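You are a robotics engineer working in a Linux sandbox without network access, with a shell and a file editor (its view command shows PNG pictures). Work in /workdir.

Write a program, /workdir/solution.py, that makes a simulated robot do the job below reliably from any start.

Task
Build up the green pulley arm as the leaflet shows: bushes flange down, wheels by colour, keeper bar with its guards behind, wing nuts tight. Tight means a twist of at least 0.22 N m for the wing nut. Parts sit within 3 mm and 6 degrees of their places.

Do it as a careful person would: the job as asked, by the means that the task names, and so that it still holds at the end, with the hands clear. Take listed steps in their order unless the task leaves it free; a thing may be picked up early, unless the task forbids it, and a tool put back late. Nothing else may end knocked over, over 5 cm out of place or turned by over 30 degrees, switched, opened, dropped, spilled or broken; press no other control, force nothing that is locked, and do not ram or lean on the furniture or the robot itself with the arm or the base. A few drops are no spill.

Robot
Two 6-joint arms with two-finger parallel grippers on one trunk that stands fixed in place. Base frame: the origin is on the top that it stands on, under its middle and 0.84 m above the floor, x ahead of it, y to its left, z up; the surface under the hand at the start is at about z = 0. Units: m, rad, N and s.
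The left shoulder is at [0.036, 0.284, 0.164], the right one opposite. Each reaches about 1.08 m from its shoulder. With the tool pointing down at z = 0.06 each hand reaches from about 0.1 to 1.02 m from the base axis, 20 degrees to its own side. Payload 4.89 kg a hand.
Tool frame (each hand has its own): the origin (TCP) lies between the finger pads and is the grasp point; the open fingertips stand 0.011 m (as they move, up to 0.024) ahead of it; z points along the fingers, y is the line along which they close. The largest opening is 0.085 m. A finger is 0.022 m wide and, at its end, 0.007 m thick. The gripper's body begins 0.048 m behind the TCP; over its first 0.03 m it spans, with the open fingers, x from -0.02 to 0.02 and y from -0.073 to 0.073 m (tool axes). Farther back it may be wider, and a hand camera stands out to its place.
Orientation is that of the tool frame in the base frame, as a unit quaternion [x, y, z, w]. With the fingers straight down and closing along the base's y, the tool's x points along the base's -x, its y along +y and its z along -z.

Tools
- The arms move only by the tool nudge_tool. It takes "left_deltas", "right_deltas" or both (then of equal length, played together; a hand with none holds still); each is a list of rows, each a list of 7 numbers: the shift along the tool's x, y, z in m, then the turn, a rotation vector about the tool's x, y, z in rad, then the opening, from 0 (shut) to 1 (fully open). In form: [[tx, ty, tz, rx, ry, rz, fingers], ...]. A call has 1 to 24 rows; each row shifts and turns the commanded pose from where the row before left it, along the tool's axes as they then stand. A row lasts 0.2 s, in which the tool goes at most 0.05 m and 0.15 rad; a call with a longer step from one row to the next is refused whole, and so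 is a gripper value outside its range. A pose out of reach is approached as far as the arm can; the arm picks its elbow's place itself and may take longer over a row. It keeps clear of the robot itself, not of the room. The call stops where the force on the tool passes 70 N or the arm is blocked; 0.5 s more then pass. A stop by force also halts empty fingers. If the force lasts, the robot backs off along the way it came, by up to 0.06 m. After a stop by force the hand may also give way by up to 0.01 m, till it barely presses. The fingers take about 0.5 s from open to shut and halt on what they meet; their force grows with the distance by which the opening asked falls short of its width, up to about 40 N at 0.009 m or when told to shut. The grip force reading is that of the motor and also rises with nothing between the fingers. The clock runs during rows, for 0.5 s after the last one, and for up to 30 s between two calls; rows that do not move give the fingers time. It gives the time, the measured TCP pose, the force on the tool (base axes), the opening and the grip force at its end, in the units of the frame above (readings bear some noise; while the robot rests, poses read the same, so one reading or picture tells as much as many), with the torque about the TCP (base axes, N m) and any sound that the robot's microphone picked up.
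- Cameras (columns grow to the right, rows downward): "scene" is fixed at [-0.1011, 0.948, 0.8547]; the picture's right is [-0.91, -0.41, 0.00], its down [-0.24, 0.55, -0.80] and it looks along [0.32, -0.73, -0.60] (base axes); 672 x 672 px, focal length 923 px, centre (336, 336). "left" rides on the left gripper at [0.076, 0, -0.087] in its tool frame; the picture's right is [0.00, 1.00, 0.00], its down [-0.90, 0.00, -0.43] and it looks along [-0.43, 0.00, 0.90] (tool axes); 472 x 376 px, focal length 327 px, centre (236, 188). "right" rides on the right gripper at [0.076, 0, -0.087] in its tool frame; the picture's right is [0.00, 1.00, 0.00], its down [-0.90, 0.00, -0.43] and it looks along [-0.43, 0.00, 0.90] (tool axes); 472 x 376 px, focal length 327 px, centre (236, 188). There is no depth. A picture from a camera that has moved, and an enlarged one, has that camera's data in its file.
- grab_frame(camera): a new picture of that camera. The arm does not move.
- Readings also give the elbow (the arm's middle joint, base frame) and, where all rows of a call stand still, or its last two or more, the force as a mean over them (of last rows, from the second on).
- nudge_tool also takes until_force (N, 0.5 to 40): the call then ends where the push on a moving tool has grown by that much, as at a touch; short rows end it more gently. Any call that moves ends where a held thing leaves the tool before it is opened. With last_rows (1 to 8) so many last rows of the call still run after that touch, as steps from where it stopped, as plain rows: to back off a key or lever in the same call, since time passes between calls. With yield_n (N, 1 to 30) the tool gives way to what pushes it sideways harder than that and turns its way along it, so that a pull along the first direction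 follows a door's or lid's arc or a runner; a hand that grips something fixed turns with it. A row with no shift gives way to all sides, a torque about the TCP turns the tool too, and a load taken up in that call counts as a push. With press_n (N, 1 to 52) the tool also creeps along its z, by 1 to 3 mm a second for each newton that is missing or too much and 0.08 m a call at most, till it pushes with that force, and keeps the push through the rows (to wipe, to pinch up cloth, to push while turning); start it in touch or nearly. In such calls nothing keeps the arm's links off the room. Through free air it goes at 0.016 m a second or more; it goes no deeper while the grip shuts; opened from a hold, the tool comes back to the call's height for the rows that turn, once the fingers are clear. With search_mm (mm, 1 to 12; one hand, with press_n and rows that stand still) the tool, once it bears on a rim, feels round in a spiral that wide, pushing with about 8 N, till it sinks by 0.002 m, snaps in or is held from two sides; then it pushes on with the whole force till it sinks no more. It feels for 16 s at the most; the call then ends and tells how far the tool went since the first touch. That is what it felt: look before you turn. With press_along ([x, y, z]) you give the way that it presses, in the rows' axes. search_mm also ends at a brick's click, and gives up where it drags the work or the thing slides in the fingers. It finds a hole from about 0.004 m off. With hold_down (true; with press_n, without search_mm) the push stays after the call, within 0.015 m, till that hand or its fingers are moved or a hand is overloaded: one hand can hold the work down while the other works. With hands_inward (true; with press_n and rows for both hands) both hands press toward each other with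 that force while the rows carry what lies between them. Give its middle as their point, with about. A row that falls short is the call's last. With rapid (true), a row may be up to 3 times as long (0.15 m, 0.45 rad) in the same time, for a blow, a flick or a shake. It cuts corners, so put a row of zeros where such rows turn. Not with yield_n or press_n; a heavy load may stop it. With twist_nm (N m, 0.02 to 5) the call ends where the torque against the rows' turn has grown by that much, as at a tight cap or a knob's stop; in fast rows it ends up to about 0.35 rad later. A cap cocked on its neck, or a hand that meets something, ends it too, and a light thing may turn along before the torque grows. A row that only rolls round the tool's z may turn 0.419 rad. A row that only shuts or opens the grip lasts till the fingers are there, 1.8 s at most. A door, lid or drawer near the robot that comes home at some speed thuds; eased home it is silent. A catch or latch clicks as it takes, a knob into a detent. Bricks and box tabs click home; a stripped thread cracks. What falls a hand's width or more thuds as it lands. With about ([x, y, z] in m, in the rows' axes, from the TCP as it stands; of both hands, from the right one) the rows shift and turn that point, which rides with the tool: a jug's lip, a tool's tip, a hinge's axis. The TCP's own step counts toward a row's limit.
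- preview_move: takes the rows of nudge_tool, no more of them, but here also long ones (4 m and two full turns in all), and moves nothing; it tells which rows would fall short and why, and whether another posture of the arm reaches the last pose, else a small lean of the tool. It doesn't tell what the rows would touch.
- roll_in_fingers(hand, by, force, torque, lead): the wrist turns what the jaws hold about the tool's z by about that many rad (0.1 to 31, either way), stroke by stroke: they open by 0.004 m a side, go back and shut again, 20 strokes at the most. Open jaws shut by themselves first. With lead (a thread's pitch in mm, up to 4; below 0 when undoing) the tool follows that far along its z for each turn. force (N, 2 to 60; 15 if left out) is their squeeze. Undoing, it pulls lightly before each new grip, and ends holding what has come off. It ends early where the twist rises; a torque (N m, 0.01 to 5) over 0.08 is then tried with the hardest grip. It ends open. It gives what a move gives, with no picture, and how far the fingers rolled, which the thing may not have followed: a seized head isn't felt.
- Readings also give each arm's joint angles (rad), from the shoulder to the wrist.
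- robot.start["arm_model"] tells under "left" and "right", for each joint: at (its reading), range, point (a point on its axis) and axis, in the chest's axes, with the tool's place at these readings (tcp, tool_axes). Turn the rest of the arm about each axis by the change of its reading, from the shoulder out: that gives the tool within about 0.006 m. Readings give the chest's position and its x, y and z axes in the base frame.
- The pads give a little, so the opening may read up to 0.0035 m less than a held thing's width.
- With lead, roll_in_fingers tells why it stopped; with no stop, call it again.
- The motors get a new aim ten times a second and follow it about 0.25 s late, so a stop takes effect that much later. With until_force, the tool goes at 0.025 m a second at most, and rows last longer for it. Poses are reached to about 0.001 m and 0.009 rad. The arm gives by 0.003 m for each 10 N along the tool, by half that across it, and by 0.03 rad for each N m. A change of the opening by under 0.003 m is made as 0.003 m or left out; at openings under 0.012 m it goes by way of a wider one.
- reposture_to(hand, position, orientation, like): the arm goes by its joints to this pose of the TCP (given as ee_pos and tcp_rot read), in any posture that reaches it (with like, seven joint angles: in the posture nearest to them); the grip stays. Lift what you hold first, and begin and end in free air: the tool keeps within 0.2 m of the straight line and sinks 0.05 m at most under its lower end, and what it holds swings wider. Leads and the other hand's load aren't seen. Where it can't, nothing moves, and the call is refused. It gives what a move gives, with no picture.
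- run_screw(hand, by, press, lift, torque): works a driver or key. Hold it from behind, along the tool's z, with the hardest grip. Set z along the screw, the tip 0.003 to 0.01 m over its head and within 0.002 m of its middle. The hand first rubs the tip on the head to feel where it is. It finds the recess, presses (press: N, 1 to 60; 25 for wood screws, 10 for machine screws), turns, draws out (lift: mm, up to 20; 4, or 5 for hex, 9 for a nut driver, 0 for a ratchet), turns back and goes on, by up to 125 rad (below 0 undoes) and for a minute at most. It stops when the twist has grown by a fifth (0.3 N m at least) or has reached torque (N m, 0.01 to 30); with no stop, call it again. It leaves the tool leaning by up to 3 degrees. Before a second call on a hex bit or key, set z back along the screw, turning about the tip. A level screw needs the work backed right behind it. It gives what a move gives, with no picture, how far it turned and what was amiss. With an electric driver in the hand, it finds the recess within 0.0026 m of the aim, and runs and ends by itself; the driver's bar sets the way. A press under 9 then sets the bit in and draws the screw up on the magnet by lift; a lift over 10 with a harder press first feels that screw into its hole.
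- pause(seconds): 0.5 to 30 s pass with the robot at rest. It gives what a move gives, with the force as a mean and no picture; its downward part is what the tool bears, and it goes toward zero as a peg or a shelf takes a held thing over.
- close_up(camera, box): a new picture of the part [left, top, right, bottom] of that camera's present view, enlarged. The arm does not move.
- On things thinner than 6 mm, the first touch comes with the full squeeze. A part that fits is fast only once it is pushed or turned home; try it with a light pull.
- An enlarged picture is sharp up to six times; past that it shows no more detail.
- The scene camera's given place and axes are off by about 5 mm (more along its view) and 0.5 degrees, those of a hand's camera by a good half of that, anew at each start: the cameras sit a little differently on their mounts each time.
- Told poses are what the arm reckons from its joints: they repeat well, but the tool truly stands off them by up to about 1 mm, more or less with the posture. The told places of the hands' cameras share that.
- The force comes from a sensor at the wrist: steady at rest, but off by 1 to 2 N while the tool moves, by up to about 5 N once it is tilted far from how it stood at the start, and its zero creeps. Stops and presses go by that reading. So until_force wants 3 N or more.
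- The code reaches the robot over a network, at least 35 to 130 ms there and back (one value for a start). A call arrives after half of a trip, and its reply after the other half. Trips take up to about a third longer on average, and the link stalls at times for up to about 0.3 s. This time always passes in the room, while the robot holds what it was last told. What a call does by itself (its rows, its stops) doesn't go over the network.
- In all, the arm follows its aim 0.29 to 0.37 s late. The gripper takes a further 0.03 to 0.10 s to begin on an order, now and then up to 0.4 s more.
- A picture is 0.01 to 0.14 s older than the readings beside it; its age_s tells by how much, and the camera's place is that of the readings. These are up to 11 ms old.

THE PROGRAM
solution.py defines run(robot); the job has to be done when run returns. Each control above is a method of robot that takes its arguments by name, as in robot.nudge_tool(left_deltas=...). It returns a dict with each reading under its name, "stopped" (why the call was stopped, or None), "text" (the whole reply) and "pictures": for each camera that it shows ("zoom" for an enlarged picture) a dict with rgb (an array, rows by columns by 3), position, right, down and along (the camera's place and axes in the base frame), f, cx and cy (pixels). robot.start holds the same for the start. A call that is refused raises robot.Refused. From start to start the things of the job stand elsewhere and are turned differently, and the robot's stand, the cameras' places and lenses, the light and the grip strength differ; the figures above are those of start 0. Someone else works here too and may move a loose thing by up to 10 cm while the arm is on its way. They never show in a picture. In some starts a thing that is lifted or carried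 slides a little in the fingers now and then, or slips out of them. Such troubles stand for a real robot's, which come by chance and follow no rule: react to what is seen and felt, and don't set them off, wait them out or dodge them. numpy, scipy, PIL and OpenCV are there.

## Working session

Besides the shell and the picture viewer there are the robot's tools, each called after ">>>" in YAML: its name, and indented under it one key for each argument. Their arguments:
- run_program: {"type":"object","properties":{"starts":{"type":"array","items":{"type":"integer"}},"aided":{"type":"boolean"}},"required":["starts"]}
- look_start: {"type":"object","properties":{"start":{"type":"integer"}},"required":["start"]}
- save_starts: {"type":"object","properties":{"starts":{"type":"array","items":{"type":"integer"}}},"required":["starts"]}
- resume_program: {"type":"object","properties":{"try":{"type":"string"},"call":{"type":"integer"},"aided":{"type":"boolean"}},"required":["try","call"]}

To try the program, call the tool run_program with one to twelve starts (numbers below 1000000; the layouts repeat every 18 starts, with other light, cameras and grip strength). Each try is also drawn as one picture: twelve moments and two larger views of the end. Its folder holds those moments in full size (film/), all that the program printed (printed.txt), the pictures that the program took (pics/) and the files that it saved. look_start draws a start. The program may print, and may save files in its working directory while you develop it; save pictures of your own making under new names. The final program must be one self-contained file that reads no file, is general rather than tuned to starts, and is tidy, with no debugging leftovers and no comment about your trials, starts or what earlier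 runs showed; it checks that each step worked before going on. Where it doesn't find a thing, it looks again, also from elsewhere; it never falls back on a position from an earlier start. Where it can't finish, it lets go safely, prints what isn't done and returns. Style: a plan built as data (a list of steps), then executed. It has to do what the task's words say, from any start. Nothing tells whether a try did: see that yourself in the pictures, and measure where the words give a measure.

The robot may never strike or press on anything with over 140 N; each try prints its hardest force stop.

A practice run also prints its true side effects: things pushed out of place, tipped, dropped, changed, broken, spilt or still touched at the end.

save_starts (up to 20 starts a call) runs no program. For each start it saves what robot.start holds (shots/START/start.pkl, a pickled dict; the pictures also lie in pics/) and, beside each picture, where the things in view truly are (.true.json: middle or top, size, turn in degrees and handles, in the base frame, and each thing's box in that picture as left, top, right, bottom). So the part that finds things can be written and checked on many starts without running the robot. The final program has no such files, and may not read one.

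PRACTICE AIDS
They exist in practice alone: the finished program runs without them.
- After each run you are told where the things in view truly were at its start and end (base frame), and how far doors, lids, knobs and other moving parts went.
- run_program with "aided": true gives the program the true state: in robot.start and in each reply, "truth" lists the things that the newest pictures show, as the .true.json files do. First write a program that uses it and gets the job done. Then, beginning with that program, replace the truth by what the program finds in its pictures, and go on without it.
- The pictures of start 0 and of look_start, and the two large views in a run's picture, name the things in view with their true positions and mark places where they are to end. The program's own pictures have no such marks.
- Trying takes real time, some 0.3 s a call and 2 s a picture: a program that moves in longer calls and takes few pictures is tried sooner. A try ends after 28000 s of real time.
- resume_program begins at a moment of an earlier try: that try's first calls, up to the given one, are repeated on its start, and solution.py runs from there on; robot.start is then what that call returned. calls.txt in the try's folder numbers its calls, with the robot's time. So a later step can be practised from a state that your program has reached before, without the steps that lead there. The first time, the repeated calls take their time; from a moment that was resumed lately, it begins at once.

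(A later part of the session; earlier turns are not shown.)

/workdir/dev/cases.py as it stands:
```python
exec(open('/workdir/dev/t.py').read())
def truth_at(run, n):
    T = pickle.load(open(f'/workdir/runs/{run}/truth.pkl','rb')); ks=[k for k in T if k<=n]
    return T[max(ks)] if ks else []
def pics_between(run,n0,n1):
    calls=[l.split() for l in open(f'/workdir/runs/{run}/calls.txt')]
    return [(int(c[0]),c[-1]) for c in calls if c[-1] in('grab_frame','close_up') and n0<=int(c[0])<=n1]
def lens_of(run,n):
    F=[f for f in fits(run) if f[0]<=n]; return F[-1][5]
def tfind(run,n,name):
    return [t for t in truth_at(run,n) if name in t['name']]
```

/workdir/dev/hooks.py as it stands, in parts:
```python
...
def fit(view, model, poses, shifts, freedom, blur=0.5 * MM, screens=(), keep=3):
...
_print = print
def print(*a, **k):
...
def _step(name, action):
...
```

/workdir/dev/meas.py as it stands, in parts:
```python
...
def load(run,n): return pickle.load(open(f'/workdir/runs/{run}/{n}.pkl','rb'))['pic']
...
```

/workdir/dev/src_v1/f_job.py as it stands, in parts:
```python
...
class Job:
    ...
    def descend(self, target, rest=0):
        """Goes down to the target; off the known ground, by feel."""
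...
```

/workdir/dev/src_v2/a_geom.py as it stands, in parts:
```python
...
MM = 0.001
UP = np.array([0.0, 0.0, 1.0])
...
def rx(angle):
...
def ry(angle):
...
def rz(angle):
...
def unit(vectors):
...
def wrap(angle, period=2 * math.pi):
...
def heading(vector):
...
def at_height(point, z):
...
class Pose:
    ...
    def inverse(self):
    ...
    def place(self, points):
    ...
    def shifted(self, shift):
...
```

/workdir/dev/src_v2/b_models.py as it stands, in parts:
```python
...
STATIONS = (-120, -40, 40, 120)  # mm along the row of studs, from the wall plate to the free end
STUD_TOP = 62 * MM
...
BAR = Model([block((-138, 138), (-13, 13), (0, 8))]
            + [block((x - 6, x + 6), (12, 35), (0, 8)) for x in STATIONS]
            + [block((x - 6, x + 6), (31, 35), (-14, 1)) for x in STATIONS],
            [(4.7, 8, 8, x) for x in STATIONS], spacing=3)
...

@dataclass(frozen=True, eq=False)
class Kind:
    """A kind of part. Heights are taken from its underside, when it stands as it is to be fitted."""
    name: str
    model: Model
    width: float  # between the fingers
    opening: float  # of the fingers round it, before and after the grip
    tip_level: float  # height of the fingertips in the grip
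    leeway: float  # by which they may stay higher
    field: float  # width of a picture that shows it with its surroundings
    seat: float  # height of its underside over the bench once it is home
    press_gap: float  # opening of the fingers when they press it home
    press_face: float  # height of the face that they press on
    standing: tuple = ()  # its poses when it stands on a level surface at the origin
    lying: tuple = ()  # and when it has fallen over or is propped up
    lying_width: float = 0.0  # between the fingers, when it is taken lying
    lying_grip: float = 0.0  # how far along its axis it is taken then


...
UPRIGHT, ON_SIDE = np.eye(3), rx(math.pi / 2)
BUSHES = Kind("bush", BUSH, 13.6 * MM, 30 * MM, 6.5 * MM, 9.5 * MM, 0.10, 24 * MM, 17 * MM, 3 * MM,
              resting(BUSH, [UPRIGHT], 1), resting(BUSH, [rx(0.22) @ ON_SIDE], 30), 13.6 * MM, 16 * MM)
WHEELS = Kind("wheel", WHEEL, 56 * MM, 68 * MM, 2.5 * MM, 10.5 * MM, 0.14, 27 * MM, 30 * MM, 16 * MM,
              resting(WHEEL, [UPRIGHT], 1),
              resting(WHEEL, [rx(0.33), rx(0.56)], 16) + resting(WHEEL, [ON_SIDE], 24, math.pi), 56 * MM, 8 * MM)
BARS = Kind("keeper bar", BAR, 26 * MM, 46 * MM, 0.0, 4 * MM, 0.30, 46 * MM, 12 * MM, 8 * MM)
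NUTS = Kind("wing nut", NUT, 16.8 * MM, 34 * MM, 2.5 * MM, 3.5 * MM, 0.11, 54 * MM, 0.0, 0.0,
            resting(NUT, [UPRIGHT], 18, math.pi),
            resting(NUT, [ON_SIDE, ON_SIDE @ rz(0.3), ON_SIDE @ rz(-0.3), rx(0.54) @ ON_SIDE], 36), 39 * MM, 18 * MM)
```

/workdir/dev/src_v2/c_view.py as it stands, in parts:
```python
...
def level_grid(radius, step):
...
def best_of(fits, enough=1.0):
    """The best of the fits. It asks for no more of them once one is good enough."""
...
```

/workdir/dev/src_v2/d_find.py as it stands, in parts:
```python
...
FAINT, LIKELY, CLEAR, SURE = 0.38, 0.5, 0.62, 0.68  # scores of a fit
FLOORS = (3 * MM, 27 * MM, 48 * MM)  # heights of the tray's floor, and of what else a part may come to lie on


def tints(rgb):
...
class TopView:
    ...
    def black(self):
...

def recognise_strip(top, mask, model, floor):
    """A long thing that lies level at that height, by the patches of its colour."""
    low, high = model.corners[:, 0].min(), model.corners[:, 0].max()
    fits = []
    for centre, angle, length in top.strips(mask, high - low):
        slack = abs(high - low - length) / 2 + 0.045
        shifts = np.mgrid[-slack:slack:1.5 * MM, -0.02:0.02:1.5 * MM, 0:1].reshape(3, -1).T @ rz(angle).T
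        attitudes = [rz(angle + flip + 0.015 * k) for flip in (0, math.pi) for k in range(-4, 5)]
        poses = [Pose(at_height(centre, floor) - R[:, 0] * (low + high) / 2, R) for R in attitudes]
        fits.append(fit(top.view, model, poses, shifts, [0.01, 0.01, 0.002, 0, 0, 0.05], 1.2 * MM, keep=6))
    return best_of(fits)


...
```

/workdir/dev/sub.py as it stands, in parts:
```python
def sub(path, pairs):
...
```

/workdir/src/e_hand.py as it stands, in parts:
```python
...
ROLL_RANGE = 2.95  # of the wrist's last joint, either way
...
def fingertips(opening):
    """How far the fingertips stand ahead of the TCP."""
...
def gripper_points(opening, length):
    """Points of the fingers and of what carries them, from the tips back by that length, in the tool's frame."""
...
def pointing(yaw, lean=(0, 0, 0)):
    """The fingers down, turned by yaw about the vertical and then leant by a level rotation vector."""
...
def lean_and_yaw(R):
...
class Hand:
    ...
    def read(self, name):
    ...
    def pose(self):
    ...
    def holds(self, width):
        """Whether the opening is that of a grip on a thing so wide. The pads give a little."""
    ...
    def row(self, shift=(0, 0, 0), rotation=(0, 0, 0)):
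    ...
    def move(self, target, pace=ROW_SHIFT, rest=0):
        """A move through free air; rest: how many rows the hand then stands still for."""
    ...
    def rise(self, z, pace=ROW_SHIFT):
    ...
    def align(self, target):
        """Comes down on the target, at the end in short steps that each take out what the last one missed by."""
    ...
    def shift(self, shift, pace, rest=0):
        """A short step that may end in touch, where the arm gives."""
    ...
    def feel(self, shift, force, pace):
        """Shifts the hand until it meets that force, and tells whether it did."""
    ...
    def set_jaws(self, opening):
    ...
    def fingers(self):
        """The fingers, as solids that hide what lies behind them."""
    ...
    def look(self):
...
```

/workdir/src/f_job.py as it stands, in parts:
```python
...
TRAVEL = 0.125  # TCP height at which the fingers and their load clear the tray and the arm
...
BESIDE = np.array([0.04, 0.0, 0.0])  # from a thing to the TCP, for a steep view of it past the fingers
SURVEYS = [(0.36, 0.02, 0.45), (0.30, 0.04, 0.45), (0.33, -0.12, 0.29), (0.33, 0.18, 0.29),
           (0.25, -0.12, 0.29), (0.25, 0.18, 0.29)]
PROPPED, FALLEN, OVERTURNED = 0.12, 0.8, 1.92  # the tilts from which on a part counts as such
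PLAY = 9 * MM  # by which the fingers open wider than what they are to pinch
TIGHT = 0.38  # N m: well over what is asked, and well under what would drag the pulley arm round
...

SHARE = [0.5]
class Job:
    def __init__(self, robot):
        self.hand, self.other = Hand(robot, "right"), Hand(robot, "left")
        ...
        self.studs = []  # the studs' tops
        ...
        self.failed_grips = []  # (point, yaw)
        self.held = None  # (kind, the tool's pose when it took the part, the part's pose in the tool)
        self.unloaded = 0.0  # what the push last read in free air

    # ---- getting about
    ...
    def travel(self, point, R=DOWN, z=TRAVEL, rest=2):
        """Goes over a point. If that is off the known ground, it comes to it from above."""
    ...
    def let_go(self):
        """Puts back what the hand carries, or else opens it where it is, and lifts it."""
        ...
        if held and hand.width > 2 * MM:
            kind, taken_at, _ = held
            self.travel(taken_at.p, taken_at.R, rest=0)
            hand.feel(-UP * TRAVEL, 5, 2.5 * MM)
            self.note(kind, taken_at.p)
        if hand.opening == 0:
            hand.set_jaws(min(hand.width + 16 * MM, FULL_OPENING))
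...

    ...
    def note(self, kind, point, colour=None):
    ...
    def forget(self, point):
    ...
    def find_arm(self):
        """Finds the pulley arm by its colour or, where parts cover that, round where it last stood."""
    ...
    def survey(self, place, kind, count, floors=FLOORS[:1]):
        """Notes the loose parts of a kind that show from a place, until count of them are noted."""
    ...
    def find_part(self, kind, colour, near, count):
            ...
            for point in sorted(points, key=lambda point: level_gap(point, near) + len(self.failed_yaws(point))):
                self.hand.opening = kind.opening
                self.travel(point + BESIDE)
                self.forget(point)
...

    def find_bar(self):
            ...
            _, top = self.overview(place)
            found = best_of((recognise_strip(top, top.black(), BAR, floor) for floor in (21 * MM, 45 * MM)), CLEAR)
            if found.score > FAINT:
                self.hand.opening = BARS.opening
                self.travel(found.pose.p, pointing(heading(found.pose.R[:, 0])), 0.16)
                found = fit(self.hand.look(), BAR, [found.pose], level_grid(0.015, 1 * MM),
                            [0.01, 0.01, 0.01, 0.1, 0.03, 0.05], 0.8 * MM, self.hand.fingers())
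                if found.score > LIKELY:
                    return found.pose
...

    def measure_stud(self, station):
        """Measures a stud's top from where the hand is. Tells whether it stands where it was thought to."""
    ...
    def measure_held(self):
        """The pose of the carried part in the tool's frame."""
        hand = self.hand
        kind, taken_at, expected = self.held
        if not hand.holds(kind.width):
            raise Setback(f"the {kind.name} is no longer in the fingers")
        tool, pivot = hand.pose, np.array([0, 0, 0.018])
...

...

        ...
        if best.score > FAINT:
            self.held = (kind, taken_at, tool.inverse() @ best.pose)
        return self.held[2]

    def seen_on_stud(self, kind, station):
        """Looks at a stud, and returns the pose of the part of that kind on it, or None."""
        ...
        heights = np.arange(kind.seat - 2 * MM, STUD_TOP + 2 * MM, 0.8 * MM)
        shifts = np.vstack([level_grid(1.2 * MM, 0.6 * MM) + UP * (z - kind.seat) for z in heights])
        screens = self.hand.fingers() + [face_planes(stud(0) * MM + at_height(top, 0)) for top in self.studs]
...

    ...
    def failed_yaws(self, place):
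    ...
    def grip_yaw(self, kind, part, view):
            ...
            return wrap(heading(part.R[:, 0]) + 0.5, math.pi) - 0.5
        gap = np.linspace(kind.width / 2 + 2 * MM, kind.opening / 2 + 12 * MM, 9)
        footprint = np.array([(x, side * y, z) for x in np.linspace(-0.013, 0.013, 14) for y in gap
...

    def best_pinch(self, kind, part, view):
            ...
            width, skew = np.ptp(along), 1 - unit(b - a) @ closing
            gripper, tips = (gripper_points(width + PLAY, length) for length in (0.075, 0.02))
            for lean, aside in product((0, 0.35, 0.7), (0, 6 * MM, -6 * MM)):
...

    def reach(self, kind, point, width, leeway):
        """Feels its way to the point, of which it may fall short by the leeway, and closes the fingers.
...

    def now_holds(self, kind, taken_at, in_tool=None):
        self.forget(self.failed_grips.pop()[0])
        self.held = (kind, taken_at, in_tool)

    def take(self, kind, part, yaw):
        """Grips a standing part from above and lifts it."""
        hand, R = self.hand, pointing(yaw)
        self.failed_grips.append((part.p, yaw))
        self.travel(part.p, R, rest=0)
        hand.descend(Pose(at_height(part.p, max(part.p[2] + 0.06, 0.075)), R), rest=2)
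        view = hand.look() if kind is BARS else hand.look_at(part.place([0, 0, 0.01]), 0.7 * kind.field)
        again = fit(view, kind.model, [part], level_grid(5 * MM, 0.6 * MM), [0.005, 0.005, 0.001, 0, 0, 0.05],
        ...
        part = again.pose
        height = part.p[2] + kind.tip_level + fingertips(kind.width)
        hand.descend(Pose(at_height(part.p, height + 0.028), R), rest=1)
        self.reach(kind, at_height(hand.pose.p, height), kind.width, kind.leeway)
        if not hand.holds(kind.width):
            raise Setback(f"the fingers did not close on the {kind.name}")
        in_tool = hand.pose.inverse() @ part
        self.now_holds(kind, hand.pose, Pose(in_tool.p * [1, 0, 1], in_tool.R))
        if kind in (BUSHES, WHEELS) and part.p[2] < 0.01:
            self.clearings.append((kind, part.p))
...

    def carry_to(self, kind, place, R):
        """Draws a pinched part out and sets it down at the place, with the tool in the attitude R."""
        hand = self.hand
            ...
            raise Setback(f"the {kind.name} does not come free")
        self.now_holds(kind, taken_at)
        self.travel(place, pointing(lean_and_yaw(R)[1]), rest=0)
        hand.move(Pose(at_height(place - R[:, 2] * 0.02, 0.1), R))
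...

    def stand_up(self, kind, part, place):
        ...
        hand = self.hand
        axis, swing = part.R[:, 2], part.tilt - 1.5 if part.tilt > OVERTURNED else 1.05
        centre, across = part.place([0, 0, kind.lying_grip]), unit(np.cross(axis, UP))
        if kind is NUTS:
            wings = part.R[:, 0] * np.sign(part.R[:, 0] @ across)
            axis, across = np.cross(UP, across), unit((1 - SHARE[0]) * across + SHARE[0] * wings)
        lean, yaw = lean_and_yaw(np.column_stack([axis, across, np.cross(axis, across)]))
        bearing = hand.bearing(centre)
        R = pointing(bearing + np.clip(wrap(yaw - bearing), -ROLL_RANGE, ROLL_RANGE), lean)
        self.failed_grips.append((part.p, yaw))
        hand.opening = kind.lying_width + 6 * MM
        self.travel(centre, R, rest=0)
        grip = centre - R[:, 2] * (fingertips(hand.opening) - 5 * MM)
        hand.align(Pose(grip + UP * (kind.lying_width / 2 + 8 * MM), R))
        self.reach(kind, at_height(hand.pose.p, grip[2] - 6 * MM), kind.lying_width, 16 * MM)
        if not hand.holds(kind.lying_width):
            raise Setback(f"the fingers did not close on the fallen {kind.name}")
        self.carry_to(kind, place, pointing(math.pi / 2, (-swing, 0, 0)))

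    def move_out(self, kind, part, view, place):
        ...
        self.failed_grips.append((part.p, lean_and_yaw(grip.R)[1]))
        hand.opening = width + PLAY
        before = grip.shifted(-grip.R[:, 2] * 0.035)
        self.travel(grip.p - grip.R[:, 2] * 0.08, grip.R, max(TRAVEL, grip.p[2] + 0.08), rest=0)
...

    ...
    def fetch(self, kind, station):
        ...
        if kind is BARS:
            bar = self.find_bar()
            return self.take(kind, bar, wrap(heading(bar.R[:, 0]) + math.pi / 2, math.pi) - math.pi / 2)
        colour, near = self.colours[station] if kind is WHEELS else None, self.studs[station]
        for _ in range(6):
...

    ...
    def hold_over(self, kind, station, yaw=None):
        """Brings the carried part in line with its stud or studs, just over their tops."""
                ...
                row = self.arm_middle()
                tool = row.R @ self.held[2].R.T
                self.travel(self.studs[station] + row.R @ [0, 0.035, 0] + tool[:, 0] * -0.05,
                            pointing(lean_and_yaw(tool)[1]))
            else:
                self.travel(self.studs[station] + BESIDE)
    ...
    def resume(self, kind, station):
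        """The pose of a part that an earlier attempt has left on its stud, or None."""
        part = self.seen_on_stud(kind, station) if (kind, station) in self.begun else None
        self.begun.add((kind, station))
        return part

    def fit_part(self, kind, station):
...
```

```bash
cd /workdir && python3 - <<'EOF'
exec(open('/workdir/dev/cases.py').read())
T=pickle.load(open('runs/026_start97/truth.pkl','rb'))
last=None
for n in sorted(T):
    for t in T[n]:
        if 'keeper' in t['name'] and t!=last: print(n,t); last=t
EOF
python3 dev/lg.py 026_97 '^(?!.*FIT)' 186 215 | cut -c1-190;  python3 dev/lg.py 026_94 'reach|align' 30 62 | cut -c1-190
```

```text
1 {'name': 'black keeper bar', 'centre': [0.356, 0.005, 0.018], 'size': [0.276, 0.048, 0.022], 'yaw': -90.0, 'tilt': 0, 'foot_top_z': [0.007, 0.029]}
26 {'name': 'black keeper bar', 'centre': [0.327, -0.016, 0.01], 'size': [0.276, 0.048, 0.022], 'yaw': -90.0, 'tilt': 22, 'foot_top_z': [-0.009, 0.029]}
64 {'name': 'black keeper bar', 'centre': [0.327, -0.016, 0.01], 'size': [0.276, 0.048, 0.022], 'yaw': -90.0, 'tilt': 22, 'foot_top_z': [-0.009, 0.03]}
70 {'name': 'black keeper bar', 'centre': [0.327, -0.016, 0.01], 'size': [0.276, 0.048, 0.022], 'yaw': -90.0, 'tilt': 22, 'foot_top_z': [-0.009, 0.029]}
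71 {'name': 'black keeper bar', 'centre': [0.327, -0.016, 0.01], 'size': [0.276, 0.048, 0.022], 'yaw': -90.0, 'tilt': 22, 'foot_top_z': [-0.009, 0.03]}
84 {'name': 'black keeper bar', 'centre': [0.328, -0.014, 0.01], 'size': [0.276, 0.048, 0.022], 'yaw': -90.0, 'tilt': 22, 'foot_top_z': [-0.009, 0.03]}
92 {'name': 'black keeper bar', 'centre': [0.327, -0.017, 0.01], 'size': [0.276, 0.048, 0.022], 'yaw': -90.0, 'tilt': 23, 'foot_top_z': [-0.009, 0.03]}
106 {'name': 'black keeper bar', 'centre': [0.327, -0.017, 0.011], 'size': [0.276, 0.048, 0.022], 'yaw': -90.0, 'tilt': 23, 'foot_top_z': [-0.009, 0.03]}
114 {'name': 'black keeper bar', 'centre': [0.327, -0.019, 0.011], 'size': [0.276, 0.048, 0.022], 'yaw': -90.0, 'tilt': 23, 'foot_top_z': [-0.009, 0.03]}
128 {'name': 'black keeper bar', 'centre': [0.328, -0.018, 0.01], 'size': [0.276, 0.048, 0.022], 'yaw': -90.0, 'tilt': 23, 'foot_top_z': [-0.009, 0.03]}
129 {'name': 'black keeper bar', 'centre': [0.328, -0.018, 0.011], 'size': [0.276, 0.048, 0.022], 'yaw': -90.0, 'tilt': 23, 'foot_top_z': [-0.009, 0.03]}
136 {'name': 'black keeper bar', 'centre': [0.327, -0.021, 0.011], 'size': [0.276, 0.048, 0.022], 'yaw': -90.0, 'tilt': 23, 'foot_top_z': [-0.009, 0.03]}
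148 {'name': 'black keeper bar', 'centre': [0.328, -0.02, 0.011], 'size': [0.276, 0.048, 0.022], 'yaw': -90.0, 'tilt': 23, 'foot_top_z': [-0.009, 0.03]}
156 {'name': 'black keeper bar', 'centre': [0.327, -0.022, 0.011], 'size': [0.276, 0.048, 0.022], 'yaw': -90.0, 'tilt': 23, 'foot_top_z': [-0.009, 0.03]}
169 {'name': 'black keeper bar', 'centre': [0.328, -0.02, 0.011], 'size': [0.276, 0.048, 0.022], 'yaw': -90.0, 'tilt': 23, 'foot_top_z': [-0.009, 0.03]}
170 {'name': 'black keeper bar', 'centre': [0.328, -0.021, 0.011], 'size': [0.276, 0.048, 0.022], 'yaw': -90.0, 'tilt': 23, 'foot_top_z': [-0.009, 0.03]}
177 {'name': 'black keeper bar', 'centre': [0.327, -0.025, 0.011], 'size': [0.276, 0.048, 0.022], 'yaw': -90.0, 'tilt': 23, 'foot_top_z': [-0.009, 0.03]}
191 {'name': 'black keeper bar', 'centre': [0.327, -0.024, 0.011], 'size': [0.276, 0.048, 0.022], 'yaw': -90.0, 'tilt': 23, 'foot_top_z': [-0.009, 0.03]}
192 {'name': 'black keeper bar', 'centre': [0.327, -0.025, 0.011], 'size': [0.276, 0.048, 0.022], 'yaw': -90.0, 'tilt': 23, 'foot_top_z': [-0.009, 0.03]}
199 {'name': 'black keeper bar', 'centre': [0.327, -0.026, 0.011], 'size': [0.276, 0.048, 0.022], 'yaw': -90.0, 'tilt': 23, 'foot_top_z': [-0.009, 0.03]}
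213 {'name': 'black keeper bar', 'centre': [0.327, -0.023, 0.011], 'size': [0.276, 0.048, 0.022], 'yaw': -90.0, 'tilt': 23, 'foot_top_z': [-0.009, 0.03]}
221 {'name': 'black keeper bar', 'centre': [0.327, -0.026, 0.011], 'size': [0.276, 0.048, 0.022], 'yaw': -90.0, 'tilt': 23, 'foot_top_z': [-0.009, 0.03]}
-- 026_97
 450.5 #186 move/align p [353.5 -197.4 56.1] ln [0.1 -0.] yw 166.3 j -2.63 F [0.4 -0.1 -0.7] Tz 0.01 w 44.6 
 451.7 #187 move/align p [354.6 -197.8 52.9] ln [0.1 -0.] yw 166.3 j -2.63 F [0.1 -0.5 -0.2] Tz 0.01 w 44.6 
 452.9 #188 move/align p [354.5 -198.7 52.8] ln [-0.5 0.1] yw 166.3 j -2.63 F [0.3 -0.5 -0.3] Tz 0.0 w 44.6 
 454.1 #189 move/align p [354.2 -198.7 54.] ln [0.1 -0.] yw 166.3 j -2.63 F [0.2 -0.3 -0.2] Tz 0.0 w 44.6 
 458.2 #190 feel/reach {uf4} p [355. -197.5 25.7] ln [0.1 -0.] yw 166.3 j -2.63 F [0.0 -0.1 -0.2] Tz 0.0 w 44.6 S17:forces much as
 459.4 #191 set_jaws/reach p [354.7 -197.7 26.6] ln [0. -0.] yw 166.2 j -2.63 F [0.0 1.8 3.6] Tz -0.01 w 38.2 
 464.1 #192 feel/_carry {uf4} p [353.8 -198. 85.5] ln [0. -0.] yw 166.3 j -2.63 F [0.7 -0.1 -1.1] Tz -0.02 w 38.2 
 465.1 #193 move/rise p [353.7 -198.1 124.9] ln [0. -0.] yw 166.3 j -2.63 F [0.0 -0.2 -0.8] Tz -0.01 w 38.2 
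 470.0 #194 move/_carry p [353.8 -167.8 124.9] ln [0. -0.] yw 166.3 j -2.54 F [0.4 -0.2 -0.9] Tz 0.01 w 38.2 
 475.0 #195 move/_carry p [353.5 -198.2 124.8] ln [0. -0.] yw 166.3 j -2.63 F [-0.6 0.3 -0.4] Tz 0.0 w 38.2 
 476.4 #197 move/_carry p [354.4 -197.4 38.9] ln [0.5 -0.1] yw 165.7 j -2.62 F [0.5 0.1 -0.3] Tz 0.02 w 38.2 
 479.2 #198 feel/_carry {uf4} p [355.7 -197.3 26.8] ln [0.5 -0.1] yw 165.7 j -2.62 F [0.4 0.0 0.3] Tz 0.0 w 38.2 S11:forces much as
 480.4 #199 set_jaws/_carry p [355.7 -197. 26.9] ln [0.4 -0.2] yw 165.7 j -2.62 F [0.6 1.6 -0.1] Tz 0.01 w 50.0 
 482.0 #200 move/_carry p [355.2 -197.3 67.1] ln [0.4 -0.2] yw 165.7 j -2.62 F [-0.1 0.3 -1.1] Tz -0.01 w 50.4 
 483.2 #201 move/rise p [355.1 -197.1 124.9] ln [0.4 -0.2] yw 165.7 j -2.62 F [-0.1 0.1 -1.4] Tz 0.0 w 50.4 
 488.7 #202 move/travel p [386.6 -196.2 124.4] ln [-0.3 -0.] yw 0.1 j 0.26 F [0.1 0.0 -0.7] Tz 0.01 w 34.6 
 489.7 #203 move/travel p [386.7 -196.3 124.4] ln [-0.3 -0.] yw 0.2 j 0.26 F [-0.1 0.0 -0.6] Tz 0.0 w 34.6 
 504.1 #205 move/travel p [355.2 -197.8 124.5] ln [4.2 -1.] yw 166.1 j -2.67 F [0.2 0.2 -0.1] Tz 0.0 w 45.7 
 507.6 #206 feel/descend {uf6} p [354.9 -199.8 55.2] ln [4.2 -1.] yw 166.0 j -2.67 F [0.1 -0.1 -0.6] Tz 0.01 w 45.4 
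 508.8 #207 move/descend p [355.1 -198.8 56.2] ln [4.1 -0.8] yw 166.5 j -2.68 F [0.0 0.1 -0.5] Tz 0.01 w 45.7 
 510.0 #208 move/align p [356.2 -199. 53.2] ln [4.1 -0.8] yw 166.5 j -2.68 F [0.3 0.2 -0.6] Tz 0.02 w 45.4 
 511.2 #209 move/align p [354.6 -198.6 51.2] ln [4.3 -1.3] yw 166.0 j -2.67 F [-0.4 0.2 0.0] Tz 0.01 w 45.4 
 512.3 #210 move/align p [355.7 -199.2 50.] ln [4.3 -1.3] yw 166.5 j -2.68 F [-0.4 -0.1 -0.6] Tz 0.01 w 45.4 
 513.5 #211 move/align p [355.9 -199.2 51.1] ln [4.1 -0.7] yw 166.4 j -2.68 F [-0.1 -0.1 -0.6] Tz 0.01 w 45.7 
 517.0 #212 feel/reach {uf4} p [356.1 -199. 27.3] ln [4. -0.7] yw 166.4 j -2.68 F [-0.4 0.3 0.3] Tz 0.01 w 45.7 S14:forces much as
 518.2 #213 set_jaws/reach p [355.7 -198.5 28.4] ln [3.9 -0.8] yw 166.4 j -2.68 F [1.8 0.3 1.8] Tz 0.0 w 38.5 
 523.0 #214 feel/_carry {uf4} p [355. -202.5 87.3] ln [4. -0.7] yw 166.4 j -2.69 F [0.0 -0.4 -0.8] Tz 0.0 w 38.5 
 524.0 #215 move/rise p [354.7 -202.7 124.9] ln [4. -0.7] yw 166.4 j -2.69 F [-0.3 -0.1 -0.9] Tz 0.0 w 38.5 
-- 026_94
 105.1 #56 feel/descend {uf6} p [337.8 -162. 55.3] ln [0. 0.3] yw -144.3 j 2.90 F [0.1 0.1 -0.2] Tz -0.01 w 44.7 
 106.2 #57 move/descend p [338.1 -163.1 56.] ln [0. 0.3] yw -144.3 j 2.90 F [0.0 0.6 -0.1] Tz -0.02 w 44.7 
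 107.3 #58 move/align p [337.3 -162. 53.9] ln [0.1 -0.1] yw -144.7 j 2.91 F [0.0 -0.2 -0.7] Tz 0.0 w 44.7 
 108.4 #59 move/align p [338.2 -163.3 50.8] ln [-0.2 -0.4] yw -144.7 j 2.91 F [-0.6 -0.5 0.5] Tz 0.0 w 44.7 
 109.6 #60 move/align p [338.3 -161.6 50.9] ln [0. 0.4] yw -144.3 j 2.90 F [-0.8 -0.2 -0.3] Tz 0.0 w 44.7 
 110.7 #61 move/align p [337.9 -163.2 51.] ln [0.3 -0.1] yw -144.7 j 2.91 F [0.3 -0.2 0.1] Tz -0.01 w 44.7 
 113.8 #62 feel/reach {uf4} p [338.4 -163.1 30.1] ln [0.1 -0.1] yw -144.7 j 2.91 F [-0.5 0.4 -0.1] Tz -0.02 w 44.7 S13:forces much as
```

View /workdir/runs/026_start97/film.png

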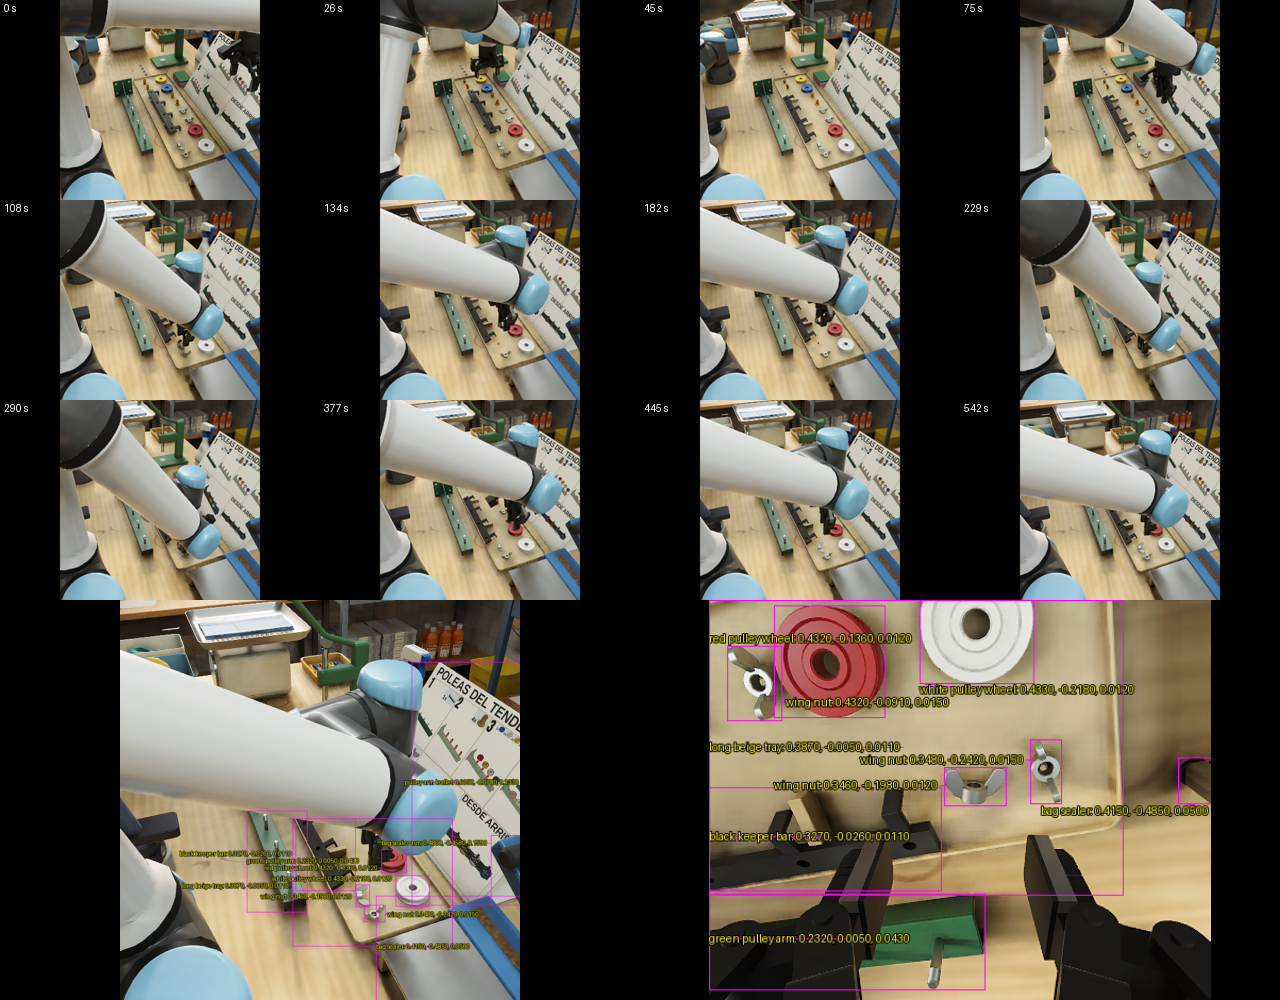

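```bash
cd /workdir && cat > /tmp/p.py <<'EOF'
exec(open('/workdir/dev/sub.py').read())
sub('src/d_find.py',[
('''def recognise_strip(top, mask, model, floor):
    """A long thing that lies level at that height, by the patches of its colour."""
''','''def recognise_strip(top, mask, model, floor, roll=0.0):
    """A long thing that lies at that height and rolled so far, by the patches of its colour."""
'''),
('''[rz(angle + flip + 0.015 * k) for flip''','''[rz(angle + flip + 0.015 * k) @ rx(roll) for flip'''),
('''FLOORS = (3 * MM, 27 * MM, 48 * MM)  # heights of the tray's floor, and of what else a part may come to lie on
''','''FLOORS = (3 * MM, 27 * MM, 48 * MM)  # heights of the tray's floor, and of what else a part may come to lie on
BAR_RESTS = ((21 * MM, 0), (8 * MM, 0.33), (45 * MM, 0))  # height and roll: on its blocks, on a floor, on the wheels
'''),
])
sub('src/f_job.py',[
('''SHARE = [0.5]
class Job:
''','''@dataclass
class Load:
    """A part in the fingers."""
    kind: Kind
    width: float
    taken_at: Pose  # where the tool took it
    pose: Pose = None  # in the tool's frame


class Job:
'''),
('''        self.held = None  # (kind, the tool's pose when it took the part, the part's pose in the tool)
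''','''        self.held = None  # the Load that the hand carries
'''),
('''            kind, taken_at, _ = held
            self.travel(taken_at.p, taken_at.R, rest=0)
            hand.feel(-UP * TRAVEL, 5, 2.5 * MM)
            self.note(kind, taken_at.p)
''','''            self.travel(held.taken_at.p, held.taken_at.R, rest=0)
            hand.feel(-UP * TRAVEL, 5, 2.5 * MM)
            self.note(held.kind, held.taken_at.p)
'''),
('''            found = best_of((recognise_strip(top, top.black(), BAR, floor) for floor in (21 * MM, 45 * MM)), CLEAR)
            if found.score > FAINT:
                self.hand.opening = BARS.opening
                self.travel(found.pose.p, pointing(heading(found.pose.R[:, 0])), 0.16)
                found = fit(self.hand.look(), BAR, [found.pose], level_grid(0.015, 1 * MM),
                            [0.01, 0.01, 0.01, 0.1, 0.03, 0.05], 0.8 * MM, self.hand.fingers())
''','''            found = best_of((recognise_strip(top, top.black(), BAR, *rest) for rest in BAR_RESTS), SURE)
            if found.score > FAINT:
                self.hand.opening = BARS.opening
                self.travel(found.pose.p, pointing(heading(found.pose.R[:, 0])), 0.16)
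                poses = [Pose(found.pose.p + UP * rise, found.pose.R @ ry(pitch) @ rx(roll)) for rise, pitch, roll
                         in product((0, -6 * MM, 6 * MM), (0, -0.06, 0.06), (0, -0.15, 0.15))]
                found = fit(self.hand.look(), BAR, poses, level_grid(0.015, 1 * MM),
                            [0.01, 0.01, 0.01, 0.1, 0.1, 0.05], 0.8 * MM, self.hand.fingers(), keep=8)
'''),
('''        hand = self.hand
        kind, taken_at, expected = self.held
        if not hand.holds(kind.width):
''','''        hand, kind, expected = self.hand, self.held.kind, self.held.pose
        if not hand.holds(self.held.width):
'''),
('''            self.held = (kind, taken_at, tool.inverse() @ best.pose)
        return self.held[2]
''','''            self.held.pose = tool.inverse() @ best.pose
        return self.held.pose
'''),
('''    def now_holds(self, kind, taken_at, in_tool=None):
        self.forget(self.failed_grips.pop()[0])
        self.held = (kind, taken_at, in_tool)

    def take(self, kind, part, yaw):
        """Grips a standing part from above and lifts it."""
        hand, R = self.hand, pointing(yaw)
        self.failed_grips.append((part.p, yaw))
        self.travel(part.p, R, rest=0)
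        hand.descend(Pose(at_height(part.p, max(part.p[2] + 0.06, 0.075)), R), rest=2)
''','''    def now_holds(self, load):
        self.forget(self.failed_grips.pop()[0])
        self.held = load

    def take(self, kind, part, yaw, spot=None, width=None):
        """Grips a part from above and lifts it. spot, width: where on it, if not round its middle."""
        hand, R = self.hand, pointing(yaw)
        spot, width = spot or (0, 0, kind.tip_level), width or kind.width
        self.failed_grips.append((part.p, yaw))
        hand.opening = width + kind.play
        self.travel(part.place(spot), R, rest=0)
        hand.descend(Pose(at_height(part.place(spot), max(part.p[2] + 0.06, 0.075)), R), rest=2)
'''),
('''        height = part.p[2] + kind.tip_level + fingertips(kind.width)
        hand.descend(Pose(at_height(part.p, height + 0.028), R), rest=1)
        self.reach(kind, at_height(hand.pose.p, height), kind.width, kind.leeway)
        if not hand.holds(kind.width):
''','''        grip = part.place(spot) + UP * fingertips(width)
        hand.descend(Pose(grip + UP * 0.028, R), rest=1)
        self.reach(kind, at_height(hand.pose.p, grip[2]), width, kind.leeway)
        if not hand.holds(width):
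'''),
('''        self.now_holds(kind, hand.pose, Pose(in_tool.p * [1, 0, 1], in_tool.R))
''','''        self.now_holds(Load(kind, width, hand.pose, in_tool.shifted(in_tool.place(spot) * [0, -1, 0])))
'''),
('''    def carry_to(self, kind, place, R):
''','''    def take_bar(self):
        """Takes the keeper bar across its middle or, if it lies askew or that has failed, by one of its guards."""
        bar = self.find_bar()
        along, failures = heading(bar.R[:, 0]), len(self.failed_yaws(bar.p))
        if bar.tilt < PROPPED and not failures:
            return self.take(BARS, bar, wrap(along + math.pi / 2, math.pi) - math.pi / 2)
        guard = sorted(STATIONS, key=abs)[failures % len(STATIONS)]
        self.take(BARS, bar, along + math.pi / 2, (guard * MM, 27 * MM, -3 * MM), 12 * MM)

    def carry_to(self, kind, place, R):
'''),
('''        self.now_holds(kind, taken_at)
''','''        self.now_holds(Load(kind, hand.width, taken_at))
'''),
('''            bar = self.find_bar()
            return self.take(kind, bar, wrap(heading(bar.R[:, 0]) + math.pi / 2, math.pi) - math.pi / 2)
''','''            return self.take_bar()
'''),
('''        axis, swing = part.R[:, 2], part.tilt - 1.5 if part.tilt > OVERTURNED else 1.05
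        centre, across = part.place([0, 0, kind.lying_grip]), unit(np.cross(axis, UP))
        if kind is NUTS:
            wings = part.R[:, 0] * np.sign(part.R[:, 0] @ across)
            axis, across = np.cross(UP, across), unit((1 - SHARE[0]) * across + SHARE[0] * wings)
        lean, yaw = lean_and_yaw(np.column_stack([axis, across, np.cross(axis, across)]))
        bearing = hand.bearing(centre)
        R = pointing(bearing + np.clip(wrap(yaw - bearing), -ROLL_RANGE, ROLL_RANGE), lean)
        self.failed_grips.append((part.p, yaw))
        hand.opening = kind.lying_width + 6 * MM
        self.travel(centre, R, rest=0)
        grip = centre - R[:, 2] * (fingertips(hand.opening) - 5 * MM)
        hand.align(Pose(grip + UP * (kind.lying_width / 2 + 8 * MM), R))
        self.reach(kind, at_height(hand.pose.p, grip[2] - 6 * MM), kind.lying_width, 16 * MM)
''','''        centre, yaw = part.place([0, 0, kind.lying_grip]), heading(-part.R[:, 2])
        bearing = hand.bearing(centre)
        R = pointing(bearing + np.clip(wrap(yaw - bearing), -ROLL_RANGE, ROLL_RANGE))
        self.failed_grips.append((part.p, yaw))
        hand.opening = kind.lying_width + 6 * MM
        self.travel(centre, R, rest=0)
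        hand.align(Pose(centre + UP * (fingertips(hand.opening) + kind.lying_width / 2 + 3 * MM), R))
        highest = FLOORS[0] + 3 * MM if kind is NUTS else centre[2]  # a nut's lower wing lies on the floor
        self.reach(kind, hand.pose.p + UP * (highest - 9 * MM - hand.tip_height), kind.lying_width, 9 * MM)
'''),
('''        self.carry_to(kind, place, pointing(math.pi / 2, (-swing, 0, 0)))
''','''        swing = part.tilt - 1.5 if part.tilt > OVERTURNED else 1.05
        self.carry_to(kind, place, pointing(math.pi / 2, (-swing, 0, 0)))
'''),
('''                tool = row.R @ self.held[2].R.T
                self.travel(self.studs[station] + row.R @ [0, 0.035, 0] + tool[:, 0] * -0.05,
                            pointing(lean_and_yaw(tool)[1]))
''','''                R = pointing(lean_and_yaw(row.R @ self.held.pose.R.T)[1])
                self.travel(self.studs[station] + R @ [-0.05, 0.035 * R[:, 1] @ row.R[:, 1], 0], R)
'''),
('''                self.held = None
                hand.set_jaws(kind.opening)
''','''                hand.set_jaws(self.held.width + kind.play)
                self.held = None
'''),
('''                self.hand.opening = kind.opening
''','''                self.hand.opening = kind.width + kind.play
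'''),
('''                self.hand.opening = BARS.opening
''','''                self.hand.opening = BARS.width + BARS.play
'''),
('''kind.opening / 2 + 12 * MM, 9)''','''(kind.width + kind.play) / 2 + 12 * MM, 9)'''),
('''        part = self.seen_on_stud(kind, station) if (kind, station) in self.begun else None
        self.begun.add((kind, station))
        return part
''','''        if (kind, station) not in self.begun:
            self.begun.add((kind, station))
            return None
        part = self.seen_on_stud(kind, station)
        if part is None and not self.measure_stud(station):
            self.find_arm()
            part = self.seen_on_stud(kind, station)
        return part
'''),
('''level_grid(1.2 * MM, 0.6 * MM) + UP''','''level_grid(1.8 * MM, 0.6 * MM) + UP'''),
('''PLAY = 9 * MM  #''','''PINCH_PLAY = 9 * MM  #'''),
('''gripper_points(width + PLAY, length)''','''gripper_points(width + PINCH_PLAY, length)'''),
('''hand.opening = width + PLAY
''','''hand.opening = width + PINCH_PLAY
'''),
])
sub('src/b_models.py',[
('''    opening: float  # of the fingers round it, before and after the grip
''','''    play: float  # by which the fingers open wider, before and after the grip
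'''),
('13.6 * MM, 30 * MM, 6.5','13.6 * MM, 16.4 * MM, 6.5'),
('56 * MM, 68 * MM,','56 * MM, 12 * MM,'),
('26 * MM, 46 * MM, 0.0','26 * MM, 20 * MM, 0.0'),
('16.8 * MM, 34 * MM,','16.8 * MM, 17.2 * MM,'),
])
EOF
python3 /tmp/p.py; grep -n "\.opening" src/f_job.py | grep -v "hand.opening"; cat dev/x5.py
cat > dev/x7.py <<'EOF'

# ---- experiment: displaced keeper bar
import random
def _exp(job):
    hand = job.hand; rnd = random.Random(int(abs(job.hand.lens[0]) * 1e7)); home = None
    job.survey(SURVEYS[0], NUTS, 0)
    for k in range(5):
        for attempt in range(4):
            try: job.take_bar(); break
            except Setback as e: print('take', e); job.let_go()
        else: return
        if home is None: home = job.held.taken_at @ job.held.pose
        tb = [t for t in _S['truth'] if 'keeper' in t['name']]
        was = job.held.taken_at @ job.held.pose
        _print('took', job.held.width, was.p * 1000, round(math.degrees(was.tilt), 1), [(t['centre'], t['tilt'], t['yaw']) for t in tb])
        if k:
            try:
                held = job.hold_over(BARS, 1)
                stop = hand.feel(-UP * 9 * MM, 5, 1.2 * MM); z1 = (hand.pose @ held).p[2]
                if z1 < STUD_TOP - 1.5 * MM: hand.feel(-UP * 9 * MM, 11, 2 * MM)
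                _print('   over studs: underside', round(z1 * 1000, 1), round((hand.pose @ held).p[2] * 1000, 1))
                hand.shift(UP * 0.03, 2 * MM)
            except Setback as e: print('fit', e)
        hand.rise(TRAVEL); held = job.measure_held()
        target = Pose(home.p + [rnd.uniform(-0.045, -0.012), rnd.uniform(-0.025, 0.025), 0.003], rz(rnd.uniform(-0.05, 0.05)) @ home.R) @ held.inverse()
        hand.move(Pose(at_height(target.p, TRAVEL), target.R)); hand.feel(target.p - hand.pose.p, 5, 4 * MM)
        hand.set_jaws(hand.width + 0.014); job.held = None; hand.move(hand.pose.shifted(UP * 0.04), pace=0.01); hand.rise(TRAVEL); job.failed_grips = []
def _studs(job):
    for i in range(4): job.travel(job.studs[i] + BESIDE); job.measure_stud(i)
PLAN = PLAN[:6] + [('studs', _step('studs', _studs), ()), ('exp', _step('exp', _exp), ())]
ATTEMPTS = 1
EOF
./build.sh dev/hooks.py dev/x7.py
```

```text
# ---- dev: injected drops
import random as _rnd
_R = _rnd.Random(); _D = {'armed': None, 'done': set()}
_send = Hand.send
def _dsend(s, rows, **o):
    job = _S.get('job')
    if _D['armed'] is not None and job and job.held and job.held[2] is not None and not o and s is job.hand:
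        if _D['armed'] == 0:
            _D['armed'] = None
            moving = max(1, sum(any(abs(v) > 1e-6 for v in r[:6]) for r in rows)); k = _R.randrange(moving); g = min(1, (s.width + 0.008) / FULL_OPENING)
            rows = [r[:6] + [g] if i >= k else r for i, r in enumerate(rows[:19])] + [[0] * 6 + [g]] * 2 + [[0] * 7] * 3
            _w('DROP', job.held[0].name, 'row', k, 'of', moving)
        else: _D['armed'] -= 1
    return _send(s, rows, **o)
Hand.send = _dsend
_fetch = Job.fetch
def _dfetch(s, kind, station):
    if (kind, station) not in _D['done']:
        _D['done'].add((kind, station)); _D['armed'] = _R.choice([0, 1, 1, 2, 2, 2, 3]) if (kind is BARS or _R.random() < 0.65) else None
    return _fetch(s, kind, station)
Job.fetch = _dfetch
def _fit_nut(s, station):
    if s.resume(NUTS, station) is None:
        s.fetch(NUTS, station); s.start_thread(station); s.hand.rise(TRAVEL)
PLAN = [(n, _step(n, _fit_nut) if 'nut' in n else a, r) for n, a, r in PLAN]
def _run(robot):
    _R.seed(int(abs(robot.start['right_ee_pos'][0]) * 1e5)); job = Job(robot); troubles = (Setback, robot.Refused)
    for name, action, arguments in PLAN:
        for _ in range(6):
            try: action(job, *arguments); break
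            except troubles as trouble:
                print(f"{name}: {str(trouble)[:90]}")
                with suppress(*troubles): job.let_go()
        else: print('FAILED', name); return
```

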